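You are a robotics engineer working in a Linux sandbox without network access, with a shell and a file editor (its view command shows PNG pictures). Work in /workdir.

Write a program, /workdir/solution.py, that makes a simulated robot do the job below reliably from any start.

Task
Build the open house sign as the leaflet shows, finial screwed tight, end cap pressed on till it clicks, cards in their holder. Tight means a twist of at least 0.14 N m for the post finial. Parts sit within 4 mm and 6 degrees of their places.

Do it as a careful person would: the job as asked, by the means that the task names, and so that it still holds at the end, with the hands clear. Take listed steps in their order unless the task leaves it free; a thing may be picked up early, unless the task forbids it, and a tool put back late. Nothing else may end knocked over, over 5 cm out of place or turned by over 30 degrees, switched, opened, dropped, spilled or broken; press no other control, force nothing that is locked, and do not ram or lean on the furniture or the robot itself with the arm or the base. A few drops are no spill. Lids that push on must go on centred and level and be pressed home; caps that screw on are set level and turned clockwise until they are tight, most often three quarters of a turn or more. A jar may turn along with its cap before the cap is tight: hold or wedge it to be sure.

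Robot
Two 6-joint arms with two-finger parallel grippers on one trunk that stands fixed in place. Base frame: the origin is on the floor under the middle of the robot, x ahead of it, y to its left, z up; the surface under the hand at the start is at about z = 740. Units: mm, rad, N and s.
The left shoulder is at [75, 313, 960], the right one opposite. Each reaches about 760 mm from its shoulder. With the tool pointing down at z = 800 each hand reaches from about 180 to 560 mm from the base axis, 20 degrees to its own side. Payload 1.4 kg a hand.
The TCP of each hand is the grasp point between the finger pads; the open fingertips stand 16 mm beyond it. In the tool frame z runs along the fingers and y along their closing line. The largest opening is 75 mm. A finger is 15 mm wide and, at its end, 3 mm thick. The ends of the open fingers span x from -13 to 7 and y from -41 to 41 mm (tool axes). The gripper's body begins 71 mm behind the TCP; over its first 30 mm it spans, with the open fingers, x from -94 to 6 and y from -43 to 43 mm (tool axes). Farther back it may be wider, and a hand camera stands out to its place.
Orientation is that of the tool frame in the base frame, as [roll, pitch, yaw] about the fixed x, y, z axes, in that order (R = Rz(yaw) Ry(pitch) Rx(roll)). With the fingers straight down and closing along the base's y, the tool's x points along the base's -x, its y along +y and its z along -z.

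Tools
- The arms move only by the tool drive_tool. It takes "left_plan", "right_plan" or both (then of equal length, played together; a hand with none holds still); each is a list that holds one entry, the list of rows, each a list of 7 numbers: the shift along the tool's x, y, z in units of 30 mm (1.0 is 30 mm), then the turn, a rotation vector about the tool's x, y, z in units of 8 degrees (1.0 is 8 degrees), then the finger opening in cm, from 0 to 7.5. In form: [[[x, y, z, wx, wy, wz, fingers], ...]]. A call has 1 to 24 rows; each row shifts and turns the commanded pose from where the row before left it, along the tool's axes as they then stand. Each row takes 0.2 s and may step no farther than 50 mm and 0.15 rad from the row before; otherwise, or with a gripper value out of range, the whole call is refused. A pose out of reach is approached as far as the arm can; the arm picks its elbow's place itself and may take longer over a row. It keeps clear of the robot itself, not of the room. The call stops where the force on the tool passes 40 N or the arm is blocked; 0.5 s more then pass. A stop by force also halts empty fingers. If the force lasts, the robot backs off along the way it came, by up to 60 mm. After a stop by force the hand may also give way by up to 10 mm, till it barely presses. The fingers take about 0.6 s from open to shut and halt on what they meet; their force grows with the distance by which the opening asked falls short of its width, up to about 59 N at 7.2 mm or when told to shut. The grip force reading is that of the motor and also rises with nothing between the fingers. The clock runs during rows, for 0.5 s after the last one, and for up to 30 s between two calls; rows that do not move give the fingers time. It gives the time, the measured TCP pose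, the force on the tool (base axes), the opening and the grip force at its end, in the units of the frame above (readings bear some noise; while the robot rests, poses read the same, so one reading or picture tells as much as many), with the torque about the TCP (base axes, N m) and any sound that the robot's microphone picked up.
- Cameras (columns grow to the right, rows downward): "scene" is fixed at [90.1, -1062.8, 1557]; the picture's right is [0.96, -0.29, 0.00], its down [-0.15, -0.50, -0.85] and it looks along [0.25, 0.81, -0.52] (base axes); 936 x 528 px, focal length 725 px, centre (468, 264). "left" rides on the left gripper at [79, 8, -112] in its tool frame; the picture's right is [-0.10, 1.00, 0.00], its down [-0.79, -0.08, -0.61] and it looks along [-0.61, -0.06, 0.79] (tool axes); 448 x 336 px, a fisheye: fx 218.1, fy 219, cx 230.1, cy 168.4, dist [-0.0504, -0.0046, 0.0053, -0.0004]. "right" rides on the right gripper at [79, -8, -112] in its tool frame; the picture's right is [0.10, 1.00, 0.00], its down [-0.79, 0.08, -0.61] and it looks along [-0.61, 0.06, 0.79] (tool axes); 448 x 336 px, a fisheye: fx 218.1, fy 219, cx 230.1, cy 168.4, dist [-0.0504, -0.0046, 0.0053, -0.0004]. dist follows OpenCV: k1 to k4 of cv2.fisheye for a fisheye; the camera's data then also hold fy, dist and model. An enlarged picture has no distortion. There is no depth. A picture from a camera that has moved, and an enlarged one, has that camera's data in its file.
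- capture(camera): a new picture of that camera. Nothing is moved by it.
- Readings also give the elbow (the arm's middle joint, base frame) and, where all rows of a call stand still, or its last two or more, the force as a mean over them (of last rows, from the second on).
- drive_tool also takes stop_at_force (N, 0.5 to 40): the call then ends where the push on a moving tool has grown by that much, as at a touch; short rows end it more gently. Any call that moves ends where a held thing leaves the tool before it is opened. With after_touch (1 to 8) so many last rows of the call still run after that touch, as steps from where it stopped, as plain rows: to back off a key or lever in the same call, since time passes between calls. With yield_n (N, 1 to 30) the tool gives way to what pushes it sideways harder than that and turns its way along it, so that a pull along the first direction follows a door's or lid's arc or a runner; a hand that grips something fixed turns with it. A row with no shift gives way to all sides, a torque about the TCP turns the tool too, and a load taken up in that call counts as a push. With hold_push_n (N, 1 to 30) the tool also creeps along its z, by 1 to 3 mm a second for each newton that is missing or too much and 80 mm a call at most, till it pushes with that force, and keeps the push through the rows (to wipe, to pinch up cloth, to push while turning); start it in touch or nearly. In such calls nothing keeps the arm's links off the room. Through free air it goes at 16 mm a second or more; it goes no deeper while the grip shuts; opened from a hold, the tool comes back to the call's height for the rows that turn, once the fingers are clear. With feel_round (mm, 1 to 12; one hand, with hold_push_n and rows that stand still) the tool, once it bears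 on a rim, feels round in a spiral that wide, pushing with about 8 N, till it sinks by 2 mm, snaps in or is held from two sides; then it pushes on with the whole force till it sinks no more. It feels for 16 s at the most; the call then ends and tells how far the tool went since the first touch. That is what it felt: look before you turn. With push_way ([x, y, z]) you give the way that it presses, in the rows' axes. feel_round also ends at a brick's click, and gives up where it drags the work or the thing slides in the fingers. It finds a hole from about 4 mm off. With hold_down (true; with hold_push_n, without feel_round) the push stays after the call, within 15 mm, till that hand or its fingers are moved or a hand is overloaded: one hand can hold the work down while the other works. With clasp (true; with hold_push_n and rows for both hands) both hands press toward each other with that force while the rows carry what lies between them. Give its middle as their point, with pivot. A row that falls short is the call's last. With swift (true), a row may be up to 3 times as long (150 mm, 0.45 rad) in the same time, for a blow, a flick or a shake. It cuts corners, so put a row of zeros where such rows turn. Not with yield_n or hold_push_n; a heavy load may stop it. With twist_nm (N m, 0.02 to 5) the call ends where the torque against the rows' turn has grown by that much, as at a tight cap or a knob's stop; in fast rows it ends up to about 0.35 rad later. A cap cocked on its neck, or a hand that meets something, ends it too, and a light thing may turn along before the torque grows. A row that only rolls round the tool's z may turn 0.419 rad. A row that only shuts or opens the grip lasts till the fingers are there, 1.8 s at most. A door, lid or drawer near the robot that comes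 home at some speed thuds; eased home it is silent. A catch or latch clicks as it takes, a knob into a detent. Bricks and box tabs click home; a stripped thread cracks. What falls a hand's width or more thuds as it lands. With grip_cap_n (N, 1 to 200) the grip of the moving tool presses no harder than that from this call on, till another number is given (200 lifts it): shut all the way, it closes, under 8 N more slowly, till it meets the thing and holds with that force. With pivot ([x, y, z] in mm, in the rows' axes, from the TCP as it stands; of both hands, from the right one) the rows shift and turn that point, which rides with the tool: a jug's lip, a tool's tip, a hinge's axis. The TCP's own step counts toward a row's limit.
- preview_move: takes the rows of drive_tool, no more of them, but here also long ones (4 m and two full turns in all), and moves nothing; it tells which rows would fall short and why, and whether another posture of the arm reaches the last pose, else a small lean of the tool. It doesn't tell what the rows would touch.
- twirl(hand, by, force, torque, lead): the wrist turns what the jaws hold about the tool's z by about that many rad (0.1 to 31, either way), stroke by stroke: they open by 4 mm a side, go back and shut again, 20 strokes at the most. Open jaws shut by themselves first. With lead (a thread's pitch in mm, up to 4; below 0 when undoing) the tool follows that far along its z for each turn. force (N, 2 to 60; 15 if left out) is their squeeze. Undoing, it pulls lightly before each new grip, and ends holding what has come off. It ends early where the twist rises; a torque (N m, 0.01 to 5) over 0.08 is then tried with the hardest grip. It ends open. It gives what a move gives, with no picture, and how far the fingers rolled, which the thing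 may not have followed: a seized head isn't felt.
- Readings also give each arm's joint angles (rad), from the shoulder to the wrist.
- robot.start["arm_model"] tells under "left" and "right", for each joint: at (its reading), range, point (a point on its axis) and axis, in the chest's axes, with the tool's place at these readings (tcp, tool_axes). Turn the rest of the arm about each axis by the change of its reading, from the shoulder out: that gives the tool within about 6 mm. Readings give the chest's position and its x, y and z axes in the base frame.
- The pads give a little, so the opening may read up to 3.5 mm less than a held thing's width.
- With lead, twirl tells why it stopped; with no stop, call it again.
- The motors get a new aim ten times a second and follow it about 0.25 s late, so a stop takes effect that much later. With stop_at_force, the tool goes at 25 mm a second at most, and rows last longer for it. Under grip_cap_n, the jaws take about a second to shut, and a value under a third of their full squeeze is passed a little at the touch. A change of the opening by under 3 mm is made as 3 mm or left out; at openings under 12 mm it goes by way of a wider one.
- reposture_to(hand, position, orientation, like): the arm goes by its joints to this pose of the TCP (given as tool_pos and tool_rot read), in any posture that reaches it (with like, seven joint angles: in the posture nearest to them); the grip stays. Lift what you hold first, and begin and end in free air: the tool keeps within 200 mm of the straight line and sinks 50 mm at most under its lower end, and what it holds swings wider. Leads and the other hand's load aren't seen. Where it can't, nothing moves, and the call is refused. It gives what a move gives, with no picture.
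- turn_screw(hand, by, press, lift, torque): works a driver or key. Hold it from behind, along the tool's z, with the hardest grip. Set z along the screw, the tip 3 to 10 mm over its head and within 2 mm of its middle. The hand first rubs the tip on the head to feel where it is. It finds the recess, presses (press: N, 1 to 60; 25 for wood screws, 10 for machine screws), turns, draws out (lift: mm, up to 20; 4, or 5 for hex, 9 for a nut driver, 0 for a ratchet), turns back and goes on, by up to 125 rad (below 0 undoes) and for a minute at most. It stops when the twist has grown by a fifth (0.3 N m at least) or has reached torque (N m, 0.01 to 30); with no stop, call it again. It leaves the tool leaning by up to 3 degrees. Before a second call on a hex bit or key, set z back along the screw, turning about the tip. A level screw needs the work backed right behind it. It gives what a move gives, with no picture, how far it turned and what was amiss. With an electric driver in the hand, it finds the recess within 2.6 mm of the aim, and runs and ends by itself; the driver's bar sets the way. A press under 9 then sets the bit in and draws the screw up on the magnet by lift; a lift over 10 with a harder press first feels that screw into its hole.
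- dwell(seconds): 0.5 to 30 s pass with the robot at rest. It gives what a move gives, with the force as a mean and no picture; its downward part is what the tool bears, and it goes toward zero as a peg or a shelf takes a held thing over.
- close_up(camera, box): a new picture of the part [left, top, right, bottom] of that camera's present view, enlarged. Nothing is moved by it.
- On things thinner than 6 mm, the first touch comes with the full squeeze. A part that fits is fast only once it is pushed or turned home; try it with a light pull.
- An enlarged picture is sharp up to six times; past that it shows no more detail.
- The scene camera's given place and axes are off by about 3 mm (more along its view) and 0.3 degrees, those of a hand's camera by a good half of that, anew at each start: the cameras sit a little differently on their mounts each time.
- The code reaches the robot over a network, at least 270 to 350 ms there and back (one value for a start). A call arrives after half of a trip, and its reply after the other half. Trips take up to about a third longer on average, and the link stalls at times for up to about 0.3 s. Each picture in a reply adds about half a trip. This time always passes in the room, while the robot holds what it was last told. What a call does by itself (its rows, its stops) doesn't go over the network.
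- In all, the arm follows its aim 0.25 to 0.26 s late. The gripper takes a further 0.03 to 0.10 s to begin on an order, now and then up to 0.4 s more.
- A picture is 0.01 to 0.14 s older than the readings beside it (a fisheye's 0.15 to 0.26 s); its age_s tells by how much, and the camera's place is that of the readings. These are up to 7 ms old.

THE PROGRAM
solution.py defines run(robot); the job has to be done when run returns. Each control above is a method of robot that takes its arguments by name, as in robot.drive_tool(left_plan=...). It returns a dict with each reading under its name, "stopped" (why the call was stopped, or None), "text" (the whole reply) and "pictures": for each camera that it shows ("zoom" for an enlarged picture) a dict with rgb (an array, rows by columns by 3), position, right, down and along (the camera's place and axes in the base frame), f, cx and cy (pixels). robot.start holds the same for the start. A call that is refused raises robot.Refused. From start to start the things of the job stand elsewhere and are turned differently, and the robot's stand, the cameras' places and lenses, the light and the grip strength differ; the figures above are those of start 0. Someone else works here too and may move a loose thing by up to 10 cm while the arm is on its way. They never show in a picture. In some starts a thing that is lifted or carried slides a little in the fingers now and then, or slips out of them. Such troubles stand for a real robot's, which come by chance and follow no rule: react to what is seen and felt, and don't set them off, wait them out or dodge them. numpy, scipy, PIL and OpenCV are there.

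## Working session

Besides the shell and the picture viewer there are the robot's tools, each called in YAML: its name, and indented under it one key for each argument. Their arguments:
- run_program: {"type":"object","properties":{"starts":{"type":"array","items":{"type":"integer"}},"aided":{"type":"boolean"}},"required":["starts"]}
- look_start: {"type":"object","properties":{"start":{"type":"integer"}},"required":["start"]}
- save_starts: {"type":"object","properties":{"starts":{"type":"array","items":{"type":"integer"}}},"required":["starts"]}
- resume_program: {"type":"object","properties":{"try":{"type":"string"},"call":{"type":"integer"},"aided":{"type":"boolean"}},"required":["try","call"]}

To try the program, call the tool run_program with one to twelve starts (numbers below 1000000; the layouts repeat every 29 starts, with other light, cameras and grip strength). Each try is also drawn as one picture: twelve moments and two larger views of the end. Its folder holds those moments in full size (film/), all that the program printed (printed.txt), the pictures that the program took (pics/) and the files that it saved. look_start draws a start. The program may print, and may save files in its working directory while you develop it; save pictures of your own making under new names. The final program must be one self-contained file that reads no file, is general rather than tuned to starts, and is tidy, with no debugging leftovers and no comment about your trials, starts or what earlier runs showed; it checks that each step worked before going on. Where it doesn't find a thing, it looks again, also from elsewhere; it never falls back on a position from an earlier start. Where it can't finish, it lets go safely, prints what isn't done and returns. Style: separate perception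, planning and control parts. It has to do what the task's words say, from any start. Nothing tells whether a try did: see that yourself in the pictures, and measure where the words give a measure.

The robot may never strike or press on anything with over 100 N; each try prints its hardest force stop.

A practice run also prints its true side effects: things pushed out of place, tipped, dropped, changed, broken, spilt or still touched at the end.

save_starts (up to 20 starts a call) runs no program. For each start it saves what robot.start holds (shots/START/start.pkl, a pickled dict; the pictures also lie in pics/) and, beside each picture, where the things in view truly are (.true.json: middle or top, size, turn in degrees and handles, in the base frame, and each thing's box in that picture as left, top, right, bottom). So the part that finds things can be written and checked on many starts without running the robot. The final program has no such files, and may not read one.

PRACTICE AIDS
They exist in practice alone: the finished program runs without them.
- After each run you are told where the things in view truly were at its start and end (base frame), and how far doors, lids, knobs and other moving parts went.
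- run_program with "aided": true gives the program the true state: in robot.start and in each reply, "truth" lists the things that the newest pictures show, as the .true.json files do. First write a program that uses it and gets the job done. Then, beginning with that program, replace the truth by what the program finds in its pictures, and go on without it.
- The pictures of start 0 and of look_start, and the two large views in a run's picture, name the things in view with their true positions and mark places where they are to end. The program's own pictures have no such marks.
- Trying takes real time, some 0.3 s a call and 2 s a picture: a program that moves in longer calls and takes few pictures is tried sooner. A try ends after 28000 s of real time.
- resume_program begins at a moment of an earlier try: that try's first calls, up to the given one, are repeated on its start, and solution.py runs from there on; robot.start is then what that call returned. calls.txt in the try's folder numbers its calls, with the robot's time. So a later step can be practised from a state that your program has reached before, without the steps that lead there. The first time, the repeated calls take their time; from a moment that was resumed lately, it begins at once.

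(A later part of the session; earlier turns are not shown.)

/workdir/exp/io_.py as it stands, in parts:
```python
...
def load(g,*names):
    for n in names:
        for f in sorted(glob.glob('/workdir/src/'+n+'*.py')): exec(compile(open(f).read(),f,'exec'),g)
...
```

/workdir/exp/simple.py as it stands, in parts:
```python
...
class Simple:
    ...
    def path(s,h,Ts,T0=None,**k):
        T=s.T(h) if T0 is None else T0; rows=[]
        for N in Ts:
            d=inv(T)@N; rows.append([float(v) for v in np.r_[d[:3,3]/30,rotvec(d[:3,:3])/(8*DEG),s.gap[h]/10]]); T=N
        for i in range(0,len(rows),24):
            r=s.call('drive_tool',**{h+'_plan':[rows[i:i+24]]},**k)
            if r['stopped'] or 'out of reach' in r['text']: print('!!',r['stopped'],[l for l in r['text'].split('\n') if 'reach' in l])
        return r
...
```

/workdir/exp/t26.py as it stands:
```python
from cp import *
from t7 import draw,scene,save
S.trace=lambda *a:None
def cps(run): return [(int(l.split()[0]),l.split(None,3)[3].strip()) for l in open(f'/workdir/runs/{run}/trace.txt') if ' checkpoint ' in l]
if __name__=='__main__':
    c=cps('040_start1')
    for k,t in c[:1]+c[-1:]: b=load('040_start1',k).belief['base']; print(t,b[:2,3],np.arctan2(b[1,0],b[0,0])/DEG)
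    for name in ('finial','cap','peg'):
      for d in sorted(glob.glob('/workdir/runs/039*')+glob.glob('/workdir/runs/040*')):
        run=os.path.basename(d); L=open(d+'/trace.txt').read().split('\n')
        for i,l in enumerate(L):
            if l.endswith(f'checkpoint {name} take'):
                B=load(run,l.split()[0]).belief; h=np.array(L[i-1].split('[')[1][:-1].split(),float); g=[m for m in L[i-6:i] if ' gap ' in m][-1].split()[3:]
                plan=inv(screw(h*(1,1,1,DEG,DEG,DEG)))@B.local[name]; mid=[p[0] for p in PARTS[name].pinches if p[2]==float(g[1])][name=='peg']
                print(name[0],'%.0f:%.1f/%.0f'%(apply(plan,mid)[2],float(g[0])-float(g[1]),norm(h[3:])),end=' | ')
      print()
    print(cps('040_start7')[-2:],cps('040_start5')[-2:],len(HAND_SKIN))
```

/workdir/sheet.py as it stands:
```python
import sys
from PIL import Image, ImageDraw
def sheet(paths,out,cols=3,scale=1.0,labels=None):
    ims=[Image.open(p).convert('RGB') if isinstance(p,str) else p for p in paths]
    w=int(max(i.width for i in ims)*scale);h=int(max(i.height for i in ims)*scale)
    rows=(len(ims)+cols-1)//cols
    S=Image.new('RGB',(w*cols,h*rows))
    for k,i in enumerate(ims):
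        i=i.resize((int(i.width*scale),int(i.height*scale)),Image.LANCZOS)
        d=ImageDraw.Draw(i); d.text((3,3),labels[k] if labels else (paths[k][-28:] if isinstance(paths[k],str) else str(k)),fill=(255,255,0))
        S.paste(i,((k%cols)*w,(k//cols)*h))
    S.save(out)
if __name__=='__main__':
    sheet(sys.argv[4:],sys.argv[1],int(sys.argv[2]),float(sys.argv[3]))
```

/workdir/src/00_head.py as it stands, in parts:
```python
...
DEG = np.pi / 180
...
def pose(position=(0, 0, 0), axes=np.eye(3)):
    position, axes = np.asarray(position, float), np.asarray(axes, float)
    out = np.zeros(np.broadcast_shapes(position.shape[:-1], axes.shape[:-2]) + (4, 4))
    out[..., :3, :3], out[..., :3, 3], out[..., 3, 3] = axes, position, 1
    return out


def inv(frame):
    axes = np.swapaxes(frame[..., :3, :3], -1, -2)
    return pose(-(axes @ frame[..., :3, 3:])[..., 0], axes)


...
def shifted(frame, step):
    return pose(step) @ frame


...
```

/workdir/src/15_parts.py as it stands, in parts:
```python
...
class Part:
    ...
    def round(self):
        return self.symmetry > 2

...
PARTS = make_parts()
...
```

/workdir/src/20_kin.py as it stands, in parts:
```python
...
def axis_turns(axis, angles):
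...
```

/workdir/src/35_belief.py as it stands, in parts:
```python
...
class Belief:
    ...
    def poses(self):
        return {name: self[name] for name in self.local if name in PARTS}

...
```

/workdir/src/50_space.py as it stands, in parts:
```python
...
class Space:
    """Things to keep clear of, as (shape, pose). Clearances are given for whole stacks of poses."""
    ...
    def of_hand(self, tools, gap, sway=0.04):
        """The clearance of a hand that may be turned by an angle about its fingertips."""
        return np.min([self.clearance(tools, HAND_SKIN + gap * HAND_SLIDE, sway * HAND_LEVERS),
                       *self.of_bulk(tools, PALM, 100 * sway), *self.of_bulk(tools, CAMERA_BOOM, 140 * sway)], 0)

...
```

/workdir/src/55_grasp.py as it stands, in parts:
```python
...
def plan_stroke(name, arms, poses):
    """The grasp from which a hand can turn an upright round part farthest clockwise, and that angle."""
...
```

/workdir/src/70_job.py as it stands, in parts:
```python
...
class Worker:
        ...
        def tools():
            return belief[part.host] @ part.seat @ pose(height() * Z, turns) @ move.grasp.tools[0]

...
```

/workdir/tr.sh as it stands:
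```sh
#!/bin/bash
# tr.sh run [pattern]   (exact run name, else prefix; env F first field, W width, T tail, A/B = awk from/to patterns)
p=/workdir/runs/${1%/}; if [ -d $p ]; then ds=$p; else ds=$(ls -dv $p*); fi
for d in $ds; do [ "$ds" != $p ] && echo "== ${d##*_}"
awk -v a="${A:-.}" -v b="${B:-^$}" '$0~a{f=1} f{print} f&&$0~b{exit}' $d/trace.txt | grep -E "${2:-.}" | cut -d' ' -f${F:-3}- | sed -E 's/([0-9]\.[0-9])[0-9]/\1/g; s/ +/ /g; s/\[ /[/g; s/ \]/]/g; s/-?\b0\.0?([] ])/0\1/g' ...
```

```bash
cd /workdir && F=1 W=150 A='PLACED finial' B='^69[0-9] ' ./tr.sh 047_start27 | cut -d' ' -f1,3-; F=1 W=150 A='^77[0-9] ' B='^785 ' ./tr.sh 047_start27 | cut -d' ' -f1,3-; ls runs/047_start27/f2*.jpg | tr '\n' ' ' | sed 's/runs.047_start27.//g'
```

```text
590 PLACED finial 5.8 0 0.3
590 stroke left 4.4 100.0 [-0.9 0 -0.1 9.]
599 fit#208 base+++++++ n1659 f66 w50 moved 1.7mm 0.2deg
599 height 6.0 ['0.1', '0.4', '-0.3'] true po+0.6 ar+1.6 pa-1.9 ri+1.0z929
600 steer -30.0 [-1.5 1.7 -0.8] [0.4 0.3 0.1]
601 steer -16 [0.4 0.9 -1.0] [0.5 0.3 0.1]
602 steer -6 [0.5 1.3 -1.3] [0.4 0.3 0.1]
607 fit#209 base+++++++ n1548 f67 w49 moved 2.2mm 0.1deg
607 height 6.1 ['0.3', '0.4', '-0.3'] true po+0.6 ar+1.6 pa-1.9 ri+1.0z929
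608 steer 0 [1.7 -1.5 4.5] [-0.1 -0.4 0]
609 steer 0 [1.1 -0.4 1.8] [0.1 -0.1 0]
610 steer 0 [1.1 -0.4 1.8] [0.1 -0.1 0]
616 fit#210 base+++++++ n1517 f66 w53 moved 2.3mm 0.4deg
616 height 6.1 ['0.4', '-1.9', '-0.3'] true po+1.4 ar+1.2 pa-3.9 ri+1.2z929
622 fit#211 base+++++++ n1470 f65 w49 moved 2.9mm 0.4deg
622 height 6.1 ['0.6', '-1.7', '-0.2'] true po+0.6 ar+1.4 pa-3.2 ri+2.2z929
624 turn 1 100.0 0 
628 turn 2 100.0 0 
632 turn 3 100.0 0 
639 fit#212 base+++++++ n1473 f66 w50 moved 1.7mm 0.2deg
639 height 5.3 ['0.6', '-1.8', '-0.2'] true po+0.9 ar+1.4 pa-3.2 ri+2.2z929
641 turn 4 100.0 0 
645 turn 5 100.0 0 
649 turn 6 100.0 0 
656 fit#213 base+++++++ n1484 f66 w49 moved 0.6mm 0.1deg
656 height 4.5 ['0.7', '-1.8', '-0.2'] true po+0.9 ar+1.4 pa-3.2 ri+2.2z929
658 turn 7 100.0 0 
662 turn 8 100.0 0 
666 turn 9 100.0 0 
673 fit#214 base+++++++ n1467 f60 w50 moved 1.5mm 0.2deg
673 height 3.9 ['3.8', '-1.1', '-0.1'] true po+0.9 ar+5.3 pa-3.2 ri+0.2z929
675 turn 10 100.0 0 
677 TEXT drive_tool heard: thud
679 turn 11 100.0 0 
683 turn 12 100.0 0 
690 fit#215 base+++++++ n1457 f61 w49 moved 1.3mm 0.4deg
771 TEXT drive_tool stopped in row 4 (left hand): the torque grew by the amount asked; the commanded pose is now the measured one
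772 turn 26 6.6 2 nd): the torque grew by the amount 
776 TEXT drive_tool stopped in row 5 (left hand): the torque grew by the amount asked; the commanded pose is now the measured one
777 turn 27 6.6 3 nd): the torque grew by the amount 
784 fit#220 base+++++++ n1552 f67 w63 moved 1.7mm 0.6deg
784 fit#221 arm n262 f66 w50 moved 0.0mm 0.1deg
784 fit#222 panel n298 f62 w46 moved 0.1mm 0.1deg
784 fit#223 rider n267 f78 w62 moved 0.1mm 0.4deg
784 SIGN {'arm': '4.1/2.9', 'panel': '-2.2/0.7', 'rider': '-0.3/0.6'} true po+0.6 ar+5.5 pa-3.9 ri+0.2z929
784 checkpoint finial installed
784 MOVE arm reseat right 2.4 4.1 2.9 1.7
786 LAG [-1.9 -7.1 0 -0.9 0.1 -0.3] [-0.4 0.8 -0.7 0.8 -0.6 -1.3] [-4.2, 2.6, -0.3]
786 LAG [-1.9 -7.1 0 -0.9 0.1 -0.3] [-0.4 0.8 -0.7 0.8 -0.6 -1.3] [-4.2, 2.6, -0.3]
790 fit#224 base+++++++ n654 f61 w50 moved 1.4mm 0.1deg
791 steer -30.0 [-1.1 -0.9 -0.6] [0 0.1 0.2]
792 steer -16 [-0.9 1.6 -0.7] [0.2 0.2 0.5]
793 steer -6 [0.4 0.6 -1.2] [0.2 0.2 0.3]
795 fit#225 base+++++++ n564 f57 w53 moved 1.0mm 0.2deg
796 steer 0 [0.4 0.7 -0.1] [0.2 0 0.4]
797 gap 15.5 16
798 press 57.0 2.5 0 -> 56.7 [0.2 0 0] [-0.1 0 -0.3] [-6.7, -4.2, 0.9]
802 fit#226 base++ n423 f65 w56 moved 2.4mm 0.7deg
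802 fit#227 arm n160 f63 w41 moved 0.4mm 0.3deg
802 seen 52.0 [0.3 0 0.5] [0.5 -0.3 -0.5]
803 press 57.0 3.5 1 -> 57.5 [0.9 -0.2 0.2] [0.5 0.1 -0.1] [4.0, -3.8, 5.3]
807 fit#228 base++ n426 f62 w46 moved 1.6mm 0.2deg
807 fit#229 arm n147 f65 w42 moved 0.6mm 0.3deg
807 seen 56.4 [0.1 0 0.8] [0.6 -0.5 -0.1]
808 released at -1.3 0.8 0.9
814 fit#230 base+++++++ n1505 f58 w47 moved 0.7mm 0.0deg
814 fit#231 arm n228 f67 w38 moved 0.2mm 0.1deg
814 SIGN {'arm': '-0.8/2.1'} true po+0.6 ar+0.6 pa-3.9 ri-0.0z929
814 PLACED arm -0.7 2.0 1.2
814 checkpoint arm installed
814 MOVE holder take right 15.6 
817 fit#232 base+++++++ n27 f68 w48 moved 2.8mm 0.3deg
817 fit#233 holder n174 f60 w27 moved 0.5mm 0.2deg
818 steer -30.0 [0 -1.6 1.8] [0 -0.2 -0.1]
819 steer -16 [-0.7 -0.9 0.1] [0 0 -0.1]
820 steer -6 [0.7 -1.4 1.1] [-0.2 -0.2 -0.1]
822 fit#234 base+++++++ n16 f44 w35 moved 2.3mm 0.1deg
822 fit#235 holder n171 f52 w25 moved 1.2mm 0.3deg
823 steer 0 [-0.2 -1.6 0.7] [-0.1 0 0.1]
824 steer 0 [2.9 -1.2 1.6] [-0.2 -0.4 0.3]
825 steer 0 [1.4 0 0.4] [-0.1 -0.2 0.3]
826 gap 25.1 26.0
830 fit#236 base+++++++ n79 f52 w46 moved 0.8mm 0.1deg
830 fit#237 holder n201 f63 w32 moved 0.7mm 0.3deg
830 held [0.9 0 -0.4 0.1 0.2 0.1]
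830 checkpoint holder take
830 MOVE holder set down right 12.3 
836 fit#238 base+++++++ n0 f0 w0 moved 0.0mm 0.0deg
836 fit#239 holder n198 f58 w33 moved 0.3mm 0.1deg
837 steer -16 [-2.8 -0.7 -1.8] [-0.4 0.3 0.3]
838 steer -9 [-1.6 -1.4 -2.5] [-0.6 0.4 0.2]
839 steer -4 [-0.4 -1.9 -3.6] [-0.1 0.2 0]
840 press 1 1.5 0 -> 0.7 [2.1 -0.4 0] [0.1 0.1 0] [-3.6, -6.2, 3.9]
845 fit#240 base+++++++ n0 f0 w0 moved 0.0mm 0.0deg
845 fit#241 holder n172 f56 w39 moved 1.8mm 0.2deg
845 checkpoint holder set down
845 MOVE holder take left 4.6 
849 fit#242 base+++++++ n59 f68 w48 moved 1.8mm 0.2deg
849 fit#243 holder n182 f76 w37 moved 0.4mm 0.3deg
850 steer -30.0 [-0.2 -0.9 0] [0 0.5 0]
851 steer -16 [-1.1 0.2 -0.4] [-0.1 0.4 0.1]
852 steer -6 [0.3 -0.1 -0.1] [-0.2 0.4 0]
854 fit#244 base+++++++ n16 f68 w41 moved 1.7mm 0.1deg
854 fit#245 holder n186 f70 w42 moved 0.5mm 0.2deg
855 steer 0 [-0.2 -0.1 0] [-0.4 0.5 -0.1]
856 gap 25.3 26.0
859 fit#246 base+++++++ n36 f70 w46 moved 0.3mm 0.0deg
859 fit#247 holder n172 f75 w41 moved 0.7mm 1.0deg
859 held [-0.1 -0.1 -0.1 -0.4 0.9 0.2]
859 checkpoint holder take
859 MOVE holder place left 2.1 
862 checkpoint holder lined up
867 fit#248 base+++++++ n1168 f65 w55 moved 1.3mm 0.3deg
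867 fit#249 holder n395 f68 w50 moved 0.3mm 0.5deg
867 seen -15.1 [-0.4 2.1 0] [0.3 0 -0.3]
869 steer -11.0 [0.9 -0.9 1.7] [-0.1 -0.3 0]
870 steer -8.0 [0 0.2 0.4] [-0.1 0.1 0]
875 fit#250 base+++++++ n1142 f66 w57 moved 1.9mm 0.2deg
875 fit#251 holder n408 f70 w55 moved 0.1mm 0.1deg
875 seen -7.9 [0.6 1.8 0] [-0.1 0.2 0.2]
876 steer -5.0 [0.2 0 0.5] [-0.2 0 0.1]
877 steer -2.5 [-1.5 -1.4 2.3] [-0.8 0.5 0.1]
878 steer -2.5 [-0.2 -1.9 2.9] [-0.9 0.1 0]
879 steer -2.5 [0.1 -1.3 2.1] [-0.8 0.1 0.1]
880 LAG [-0.4 2.6 -7.4 1.6 -0.2 -0.2] [-0.5 1.2 -0.8 1.1 -0.4 -1.8] [-7.5, 4.2, 2.8]
880 steer -2.5 [0.6 -1.4 2.2] [-0.6 -0.1 0]
881 edge [49. 13. 0] -> -10.3 [-6.3 -9.3 0]
882 press -7.3 2.5 1.0 -> -6.7 [-0.4 -1.3 0] [-0.8 -0.1 -0.4] [3.5, -1.1, 7.1]
887 fit#252 base+++++++ n1114 f65 w55 moved 2.3mm 0.6deg
887 fit#253 holder n402 f70 w52 moved 0.1mm 0.1deg
887 seen -8.6 [-0.6 -2.1 0] [-1.2 0 -0.4]
891 steer -11.0 [0.7 2.8 -3.8] [0.9 -0.4 -0.1]
892 steer -8.0 [0.7 3.5 -4.8] [1.0 -0.2 0]
897 fit#254 base+++++++ n1147 f64 w53 moved 1.2mm 0.2deg
897 fit#255 holder n398 f70 w47 moved 0.2mm 0.1deg
897 seen -2.6 [1.0 4.2 0] [1.0 -0.1 0.1]
898 steer -5.0 [1.2 3.0 -3.4] [0.7 -0.4 0.1]
899 steer -2.5 [0.4 0.8 -0.6] [0.6 -0.6 -0.1]
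900 edge [49. -13. 0] -> -5.7 [-7.3 -7.5 0]
901 press -2.7 2.7 1.1 -> -5.8 [-5.4 -2.6 0] [-1.4 1.1 -0.5] [-2.9, 0.4, 5.1]
906 fit#256 base+++++++ n1085 f64 w50 moved 3.7mm 0.6deg
906 fit#257 holder n404 f70 w52 moved 0.1mm 0.1deg
906 seen -6.9 [-7.5 -4.9 0] [-1.7 1.4 -0.7]
910 steer -11.0 [-2.9 -1.5 1.6] [-0.5 0.6 -0.3]
911 steer -8.0 [-0.9 -0.3 0.8] [-0.4 0.1 0]
916 fit#258 base+++++++ n1123 f65 w56 moved 2.4mm 0.4deg
916 fit#259 holder n404 f67 w49 moved 0.0mm 0.1deg
916 seen -9.6 [-1.7 -2.1 0] [-0.6 0 -0.3]
917 steer -5.0 [-1.3 -1.9 3.4] [-0.9 0.1 -0.2]
918 LAG [3.2 3.1 -8.1 1.8 -1. 0.5] [-0.5 1.1 -0.5 0.8 -0.5 -1.8] [-7.9, 2.9, 4.3]
918 steer -2.5 [-3.2 -3.4 5.0] [-1.5 0.9 -0.3]
919 LAG [3.9 4.2 -9.2 2.4 -1.3 0.6] [-0.5 1.1 -0.5 0.8 -0.5 -1.8] [-5.8, 2.2, 5.4]
919 steer -2.5 [-2.9 -3.4 4.6] [-1.6 0.8 -0.3]
920 LAG [5.1 5.5 -10.6 2.8 -1.5 0.8] [-0.5 1.1 -0.5 0.8 -0.5 -1.8] [-6.3, 2.5, 4.6]
921 TROUBLE the left hand met something
921 WHERE install make_move place enter home_in steer_to check_free
f201.jpg f203.jpg f205.jpg f207.jpg f221.jpg f222.jpg f223.jpg f227.jpg f229.jpg f231.jpg f233.jpg f234.jpg f235.jpg f237.jpg f238.jpg f239.jpg f240.jpg f241.jpg f243.jpg f245.jpg f247.jpg f249.jpg f251.jpg f253.jpg f255.jpg f257.jpg f259.jpg f261.jpg f262.jpg f263.jpg f267.jpg f268.jpg f269.jpg f270.jpg f272.jpg f274.jpg f276.jpg f278.jpg f280.jpg f281.jpg f282.jpg f284.jpg f286.jpg f290.jpg f291.jpg f292.jpg f293.jpg f295.jpg f297.jpg f299.jpg 
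```

View /workdir/runs/047_start27/film.png

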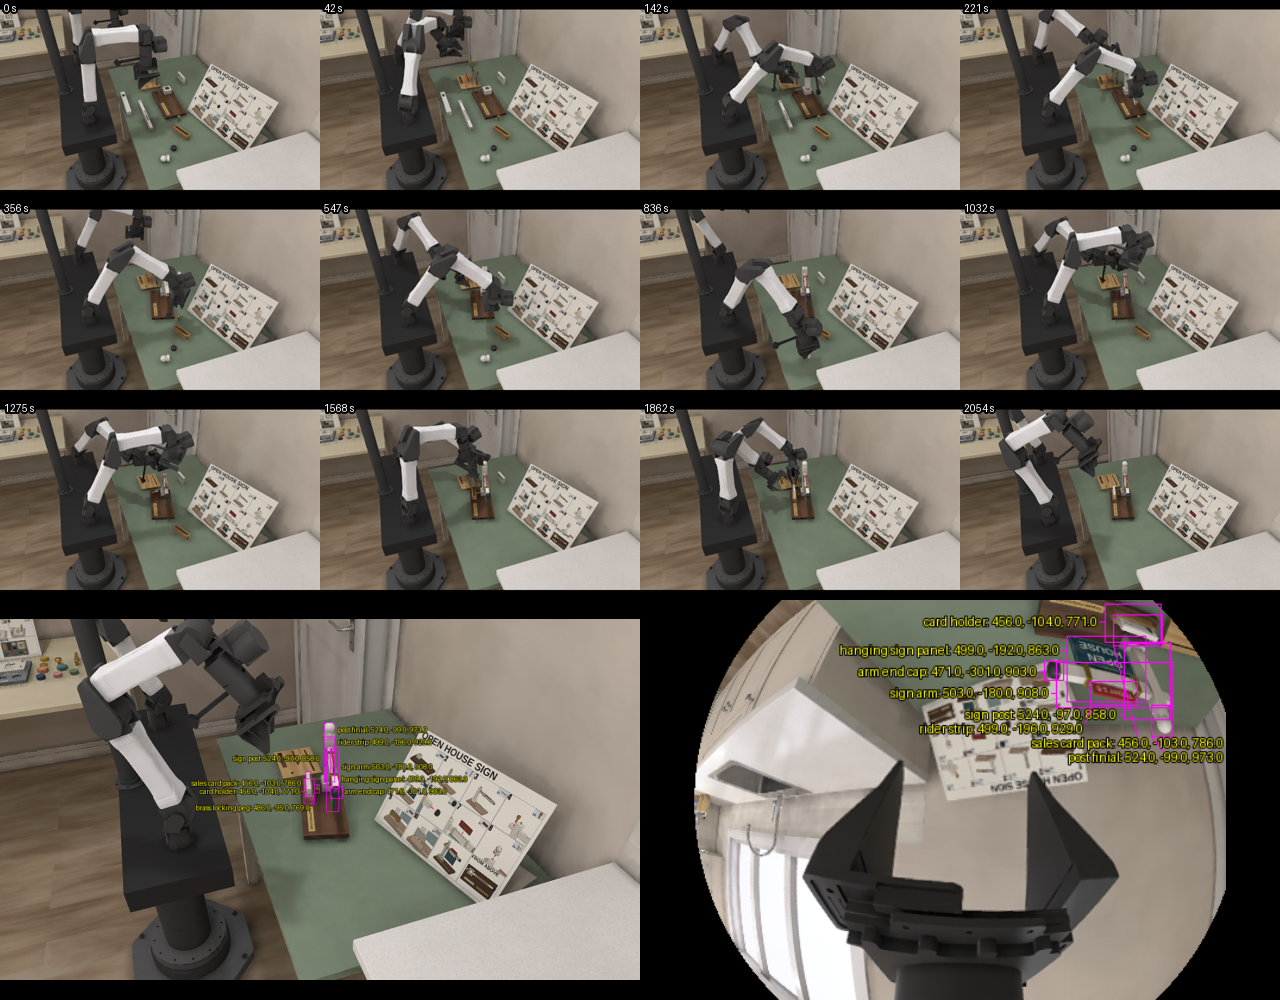

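```bash
cd /workdir && sed -n 1,70p src/20_kin.py; python3 sheet.py v/a.png 1 0.75 runs/047_start27/f{207,221}.jpg; cd exp; cat t7.py | head -30; cat > t61.py <<'E'
from t26 import *
for d in sorted(glob.glob('/workdir/runs/047*')):
    run=os.path.basename(d); c=[c for c,t in cps(run) if t=='finial place']
    if not c: continue
    w=load(run,c[-1]); B=w.belief; P=B.poses(); m,st=plan_stroke('finial',B.arms,P)
    ang=np.linspace(0,st,15); tools=m.part@pose(axes=axis_turns(2,-ang))@m.grasp.tools[0]
    out=[]
    for dz in (0,-6):
      T=shifted(tools,dz*Z)
      for n in ('peg','arm','rider','post'):
        sp=Space([(PARTS[n].shape,P[n])]); out.append('%s %.0f'%(n,min(sp.of_hand(T,g,0).min() for g in (30,m.gap))))
    a=np.arctan2(*(inv(P['base'])@tools)[[0,-1]][:,[1,0],2].T)/DEG
    print(run,m.side,round(st/DEG),m.grasp.tools[0][2].round(2),a.round(),out)
E
python3 t61.py
```

```text
# ======================================================================================
# Models: the robot
# ======================================================================================

SIDES = ("left", "right")
OTHER = dict(zip(SIDES, SIDES[::-1]))
WIDEST = 75.0
FINGERTIP = 16.0
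CAMERA_SPOT = (79, 0, -112)


def boxes(*ends):
    shape = Shape()
    for low, high in ends:
        shape.solid(corners(low, high), ANY)
    return shape


def make_finger(side):
    """A finger of the shut gripper, in the tool's frame."""
    def cut(z, x_low, x_high, y_low, y_high):
        return [(x, side * y, z) for x in (x_low, x_high) for y in (y_low, y_high)]

    cuts = [cut(FINGERTIP, -5, 6, 0, 3), cut(-8, -28, 6.5, 0, 6.5), cut(-44, -70, 7, 0, 20), cut(-55, -96, 7, 0, 25),
            cut(-74, -96, 8, 0, 26)]
    finger = Shape()
    for near, far in zip(cuts, cuts[1:]):
        finger.solid(np.array(near + far, float), BLACK)
    return finger


FINGERS = {side: make_finger(side) for side in (-1, 1)}
PALM = boxes(((-94, -48, -92), (11, 48, -68)), ((-74, -30, -200), (-14, 30, -90)))
CAMERA_BOOM = boxes(((-14, -12, -135), (80, 12, -118)), ((76, -21, -138), (104, 21, -106)))
LIMBS = {
    1: boxes(((-42, -45, -60), (42, 45, 305))),
    2: boxes(((-40, -45, -40), (60, 45, 90)), ((40, -35, 28), (278, 35, 92))),
    3: boxes(((-32, -42, -32), (45, 42, 70)), ((36, -42, -25), (112, 42, 100))),
}
STAND = (boxes(((-140, -490, 0), (170, 490, 860)), ((-140, -490, 860), (130, 490, 900)),
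               ((-110, -55, 900), (60, 55, 1500)), ((-110, -90, 1500), (220, 90, 1900))), pose())


def axis_turns(axis, angles):
    i, j = (axis + 1) % 3, (axis + 2) % 3
    out = np.zeros(np.shape(angles) + (3, 3))
    out[..., axis, axis] = 1
    out[..., i, i] = out[..., j, j] = np.cos(angles)
    out[..., j, i] = np.sin(angles)
    out[..., i, j] = -out[..., j, i]
    return out


def hand_bodies(tool, gap, boom=True):
    fingers = [(finger, tool @ pose(side * gap / 2 * Y)) for side, finger in FINGERS.items()]
    return fingers + [(PALM, tool)] + [(CAMERA_BOOM, tool)] * boom


class Kinematics:
    """One arm. Its six angles are zero with the upper arm upright and the tool pointing ahead.

    flaws says how the arm differs from its drawing: the offsets of the six joints, the twist of
    its foot, and how far joints 2 to 5 sag for each N m. With no flaws it is the arm as read.
    """

    AXES = (2, 1, 1, 1, 2, 0)
    LINKS = np.array([[0, 0, 0], [20, 0, 0], [0, 0, 264], [245, 0, 60], [74, 0, 0], [0, 0, 0]], float)
    TOOL = pose((166.3, 0, -44), rot(Y * np.pi / 2))
    WEIGHTS = ((1, 14.4, (0, 0, 132)), (2, 9.6, (122, 0, 54)), (3, 4.6, (58, 0, 54)), (4, 3.9, (0, 0, 0)),
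               (5, 5.4, (75, 0, 0)))
import sys,pickle,time; sys.path.insert(0,'/workdir')
import solution as S
from solution import *
S.trace=print
def tb(k,i=1): return pickle.load(open(f'/workdir/runs/mock{k}/tb{i}.pkl','rb'))
COL=np.array([(255,255,255)]*12); 
for p,c in ((GREEN,(90,130,95)),(WHITE,(240,240,240)),(BROWN,(110,65,45)),(TAN,(210,165,105)),(BRASS,(220,190,60)),(TEAL,(30,110,130)),(RED,(200,40,40)),(BLACK,(50,50,55)),(LABEL,(230,210,150)),(ANY,(130,130,150))): COL[p]=c
def draw(things,eye,at,f=520,n=380):
    a=unit(np.subtract(at,eye)); r=unit(np.cross(a,Z+.01*X)); F=pose(eye,np.c_[r,np.cross(a,r),a])
    u=np.arange(n)-n/2; R=unit(np.stack([*np.meshgrid(u,u),np.full((n,n),f)],-1)).reshape(-1,3)
    d,p=cast([(s,inv(F)@T) for s,T in things],R); d=np.minimum(d,5e3).reshape(n,n); im=COL[p].reshape(n,n,3).astype(float)
    P=(R*d.reshape(-1,1)).reshape(n,n,3); N=unit(np.cross(np.gradient(P,axis=0),np.gradient(P,axis=1)))
    return (im*(.45+.55*np.abs(N@unit((.3,.5,.8))))[...,None]).astype('u1')
def scene(B,extra=[],arms=SIDES): return surroundings(B.poses())+[b for h in arms for b in B.bodies(h)]+extra
def save(ims,c=4):
    ims=ims+[ims[0]*0]*(-len(ims)%c if len(ims)>c else 0); cv2.imwrite('/workdir/v/a.png',np.vstack([np.hstack(ims[i:i+c]) for i in range(0,len(ims),c)])[...,::-1])
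047_start12 left 110 [-0.87 -0.   -0.5   9.  ] [110.  -1.] ['peg 15', 'arm 25', 'rider 23', 'post 2', 'peg 9', 'arm 23', 'rider 20', 'post -2']
047_start15 left 120 [-0.87 -0.   -0.5   9.  ] [120.  -0.] ['peg 15', 'arm 25', 'rider 25', 'post 2', 'peg 9', 'arm 23', 'rider 20', 'post -1']
047_start18 left 100 [-0.98 -0.   -0.17  9.  ] [120.  20.] ['peg 20', 'arm 25', 'rider 17', 'post 6', 'peg 14', 'arm 25', 'rider 13', 'post 1']
047_start19 left 100 [-0.98 -0.   -0.17  9.  ] [110.  10.] ['peg 20', 'arm 25', 'rider 19', 'post 6', 'peg 14', 'arm 25', 'rider 19', 'post 1']
047_start24 left 110 [-0.87 -0.   -0.5   9.  ] [110.   0.] ['peg 15', 'arm 25', 'rider 24', 'post 2', 'peg 9', 'arm 23', 'rider 20', 'post -2']
047_start26 left 100 [-0.94 -0.   -0.34  9.  ] [100.   0.] ['peg 17', 'arm 25', 'rider 21', 'post 4', 'peg 11', 'arm 25', 'rider 21', 'post -0']
047_start27 left 100 [-0.98 -0.   -0.17  9.  ] [111.  10.] ['peg 19', 'arm 25', 'rider 19', 'post 6', 'peg 13', 'arm 25', 'rider 19', 'post 1']
047_start28 left 100 [-0.94 -0.   -0.34  9.  ] [100.  -0.] ['peg 17', 'arm 25', 'rider 22', 'post 4', 'peg 11', 'arm 25', 'rider 21', 'post -0']
047_start45 left 100 [-0.94 -0.   -0.34  9.  ] [100.  -0.] ['peg 17', 'arm 25', 'rider 25', 'post 4', 'peg 11', 'arm 25', 'rider 25', 'post -1']
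```

View /workdir/v/a.png

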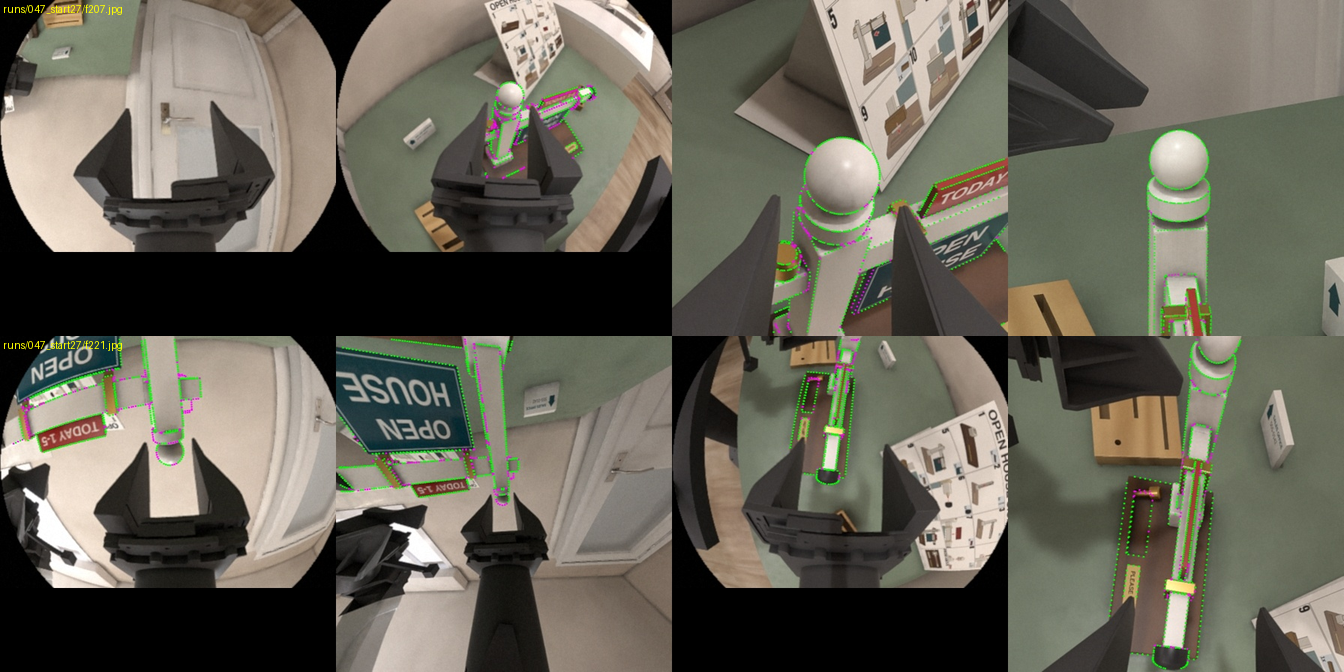

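```bash
cd /workdir && F=1 W=150 A='MOVE peg take' ./tr.sh 047_start16 'MOVE|TROUBLE|WHERE|PLACED|TEXT.*heard|SIGN|held|gap|fit#[0-9]* (peg|panel).* moved' | cut -d' ' -f1,3- | awk '/FIND/{next} {print}' | grep -v 'left the tool; the' | awk '{ if ($2 ~ /^fit/) { n++; if (n>4) next } else n=0; print }' | head -110
```

```text
336 MOVE peg take left 4.6 
340 fit#149 peg n126 f58 w39 moved 3.1mm 0.3deg
345 fit#151 peg n135 f55 w41 moved 2.4mm 0.1deg
347 gap 14.3 16.0
351 fit#153 peg n212 f49 w44 moved 0.8mm 0.6deg
351 held [0.7 -0.1 -0.5 0.4 0.3 0.3]
351 MOVE peg place left 1.7 
355 WHERE install make_move place travel go_if_free go drive
363 SIGN {'arm': '0.2/1.9'} true po+1.5 ar+1.1
375 fit#161 panel n343 f55 w47 moved 0.1mm 0.1deg
384 fit#167 peg n235 f63 w49 moved 0.0mm 0.0deg
386 fit#168 peg n217 f12 w4 moved 0.0mm 0.0deg
388 fit#169 peg n157 f16 w7 moved 0.0mm 0.0deg
388 MOVE peg take left 16.9 
391 fit#171 peg n172 f44 w30 moved 1.5mm 0.4deg
396 fit#173 peg n183 f42 w33 moved 1.9mm 0.2deg
398 gap 14.3 16.0
400 WHERE install make_move take reach go drive
408 SIGN {'arm': '0.7/2.0'} true po+1.5 ar+1.1
419 fit#181 panel n338 f57 w47 moved 0.2mm 0.0deg
428 fit#187 peg n220 f63 w46 moved 0.0mm 0.0deg
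430 fit#188 peg n156 f14 w7 moved 0.0mm 0.0deg
432 fit#189 peg n187 f11 w3 moved 0.0mm 0.0deg
432 MOVE peg take left 18.8 
435 fit#191 peg n173 f51 w32 moved 1.6mm 0.5deg
441 fit#193 peg n185 f45 w30 moved 1.1mm 0.1deg
445 gap 14.6 16.0
448 fit#195 peg n171 f45 w39 moved 0.4mm 0.6deg
448 held [0.6 0 -0.9 0.3 0.1 0.5]
448 MOVE peg set down left 12.3 
454 fit#197 peg n170 f59 w49 moved 0.3mm 0.3deg
463 fit#199 peg n176 f57 w32 moved 2.3mm 3.7deg
463 MOVE peg take left 5.4 
467 fit#201 peg n152 f55 w46 moved 0.6mm 0.4deg
472 fit#203 peg n163 f51 w35 moved 0.6mm 0.1deg
476 gap 14.6 16.0
479 fit#205 peg n127 f51 w43 moved 0.7mm 0.1deg
479 held [0.4 0 -1.4 0 -0.1 -0.1]
479 MOVE peg place left 1.7 
486 fit#207 peg n247 f57 w37 moved 0.3mm 0.2deg
493 fit#209 peg n248 f54 w35 moved 0.1mm 0.2deg
501 fit#211 peg n180 f48 w40 moved 0.1mm 0.2deg
506 fit#213 peg n179 f43 w33 moved 0.2mm 0.3deg
513 SIGN {'peg': '-0.4/0.0'} true po+1.4 ar+2.2
513 PLACED peg -0.4 0 1.1
518 SIGN {'arm': '1.4/2.0'} true po+1.4 ar+2.2
518 MOVE panel take left 12.1 
521 fit#219 panel n206 f69 w50 moved 2.7mm 0.7deg
526 fit#221 panel n222 f71 w50 moved 2.2mm 0.2deg
530 gap 9.5 10.0
534 fit#223 panel n322 f60 w40 moved 0.4mm 0.4deg
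534 held [0.7 0 -0.8 0.1 0.1 0.2]
534 MOVE panel hand over left 11.5 
540 fit#224 panel n325 f6 w4 moved 0.2mm 0.1deg
546 fit#225 panel n313 f17 w7 moved 10.6mm 5.5deg
550 gap 0 24.6
550 TROUBLE the fingers shut to 0 mm on the panel
550 WHERE install make_move hand_over close_on
556 SIGN {'arm': '1.1/2.3'} true po+1.4 ar+2.2 pa+5.2
559 SIGN {'arm': '1.1/2.3'} true po+1.4 ar+2.2 pa+5.2
563 SIGN {'arm': '1.1/2.3'} true po+1.4 ar+2.2 pa+5.2
568 fit#235 panel n245 f10 w7 moved 1.3mm 0.1deg
568 fit#236 peg n0 f0 w0 moved 0.0mm 0.0deg
625 fit#277 panel n166 f9 w6 moved 0.9mm 0.2deg
625 fit#279 peg n0 f0 w0 moved 0.0mm 0.0deg
660 TROUBLE the arm is out of its seat, with other parts on it
660 WHERE install
665 fit#311 panel n252 f10 w6 moved 1.1mm 0.1deg
665 fit#312 peg n30 f2 w5 moved 0.4mm 0.2deg
724 fit#353 panel n166 f7 w3 moved 0.9mm 0.2deg
724 fit#355 peg n0 f0 w0 moved 0.0mm 0.0deg
757 TROUBLE the arm is out of its seat, with other parts on it
757 WHERE install
762 fit#384 panel n253 f9 w5 moved 0.9mm 0.1deg
762 fit#385 peg n30 f1 w5 moved 0.8mm 0.3deg
819 fit#426 panel n166 f8 w3 moved 0.9mm 0.1deg
819 fit#427 peg n0 f0 w0 moved 0.0mm 0.0deg
874 TROUBLE the arm is out of its seat, with other parts on it
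874 WHERE install
879 fit#478 panel n252 f9 w4 moved 0.7mm 0.1deg
879 fit#479 peg n30 f3 w5 moved 1.3mm 0.3deg
925 PLACED peg -0.3 0 1.2
925 PLACED peg -0.3 0 1.2
925 PLACED peg -0.3 0 1.2
925 MOVE panel hand over left 31.1 2.0 
931 fit#514 panel n349 f11 w6 moved 1.2mm 0.4deg
938 fit#515 panel n345 f6 w2 moved 0.4mm 0.2deg
942 TROUBLE the right hand met something
942 WHERE install make_move hand_over come_up home_in steer_to check_free
949 fit#519 panel n124 f4 w4 moved 0.0mm 0.0deg
949 fit#520 peg n30 f5 w7 moved 1.3mm 0.3deg
1001 MOVE panel hand over left 38.4 2.0 
1006 fit#553 panel n253 f6 w2 moved 0.4mm 0.3deg
1012 fit#554 panel n254 f6 w4 moved 0.3mm 0.6deg
1014 gap 0 5.0
1014 TROUBLE the fingers shut to 0 mm on the panel
1014 WHERE install make_move hand_over close_on
1021 fit#558 panel n144 f12 w8 moved 0.3mm 0.1deg
1021 fit#559 peg n35 f1 w4 moved 1.5mm 0.4deg
1053 MOVE panel hand over left 36.3 2.0 
1060 fit#582 panel n269 f9 w3 moved 0.8mm 0.3deg
1067 fit#583 panel n216 f11 w6 moved 0.5mm 0.3deg
1071 gap 0 5.0
1071 TROUBLE the fingers shut to 0 mm on the panel
1071 WHERE install make_move hand_over close_on
1077 fit#587 panel n131 f11 w6 moved 0.0mm 0.1deg
1077 fit#588 peg n30 f6 w7 moved 1.7mm 0.4deg
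1127 MOVE panel hand over left 39.8 2.0 
1132 fit#621 panel n318 f9 w5 moved 1.8mm 0.8deg
1139 fit#622 panel n240 f10 w6 moved 1.0mm 0.6deg
```

```bash
cd /workdir && python3 sheet.py v/a.png 1 0.7 runs/047_start16/f{223,224,235}.jpg; F=1 W=130 A='^563 ' B='^660 ' ./tr.sh 047_start16 | cut -d' ' -f1,3- | grep -E 'base|arm|UNSURE|FIND|RECAL' | head -40
```

```text
563 fit#230 base+++ n444 f48 w17 moved 0.3mm 0.0deg
563 fit#231 arm n198 f55 w15 moved 0.3mm 0.2deg
563 SIGN {'arm': '1.1/2.3'} true po+1.4 ar+2.2 pa+5.2
568 fit#232 base+ n103 f83 w51 moved 0.5mm 0.0deg
568 fit#233 base+ n0 f0 w0 moved 0.0mm 0.0deg
568 fit#234 base+ n73 f80 w45 moved 0.2mm 0.0deg
570 FIND rack 0 0 off 633mm 28deg
583 FIND rider 0 0.3 off 454mm 97deg
589 FIND holder 0 0.3 off 3mm 0deg
590 fit#255 arm n198 f54 w40 moved 1.3mm 0.6deg
591 fit#256 arm n82 f28 w9 moved 0.0mm 0.0deg
592 fit#257 arm n96 f37 w12 moved 0.0mm 0.0deg
594 fit#258 arm n129 f28 w10 moved 0.0mm 0.0deg
595 fit#259 arm n67 f47 w15 moved 0.0mm 0.0deg
596 twins arm ['46+0', '49+0', '55-17', '49-12']
596 fit#260 arm n61 f49 w18 moved 0.0mm 0.0deg
598 fit#261 arm n125 f28 w13 moved 0.0mm 0.0deg
598 FIND arm 0 0.5 off 2mm 180deg
600 twins arm ['39+0', '43+0', '40+28', '40+26']
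600 fit#262 arm n136 f39 w14 moved 0.0mm 0.0deg
601 twins arm ['42+0', '46+0', '44+28', '45+32']
601 fit#263 arm n64 f44 w17 moved 0.0mm 0.0deg
603 twins arm ['38+0', '41+0', '36+27', '40+26']
603 fit#264 arm n139 f39 w16 moved 0.0mm 0.0deg
605 twins arm ['39+0', '44+0', '39+28', '40+26']
605 fit#265 arm n136 f38 w14 moved 0.0mm 0.0deg
605 FIND arm 14 0.5 off 2mm 180deg
617 FIND cards 0 0.3 off 760mm 115deg
621 UNSURE 0 ['rack', 'rider', 'holder', 'arm', 'cards']
625 fit#275 base+ n0 f0 w0 moved 0.0mm 0.0deg
625 fit#276 base+ n18 f59 w40 moved 2.7mm 0.3deg
631 FIND rider 0 0.5 off 428mm 8deg
633 fit#290 arm n130 f59 w31 moved 1.2mm 0.2deg
635 fit#291 arm n197 f18 w7 moved 0.0mm 0.0deg
637 fit#292 arm n197 f17 w7 moved 0.0mm 0.0deg
639 fit#293 arm n203 f20 w7 moved 0.0mm 0.0deg
640 fit#294 arm n74 f12 w10 moved 0.0mm 0.0deg
641 fit#295 arm n76 f12 w12 moved 0.0mm 0.0deg
643 fit#296 arm n202 f15 w7 moved 0.0mm 0.0deg
643 FIND arm 0 0.5 off 2mm 180deg
```

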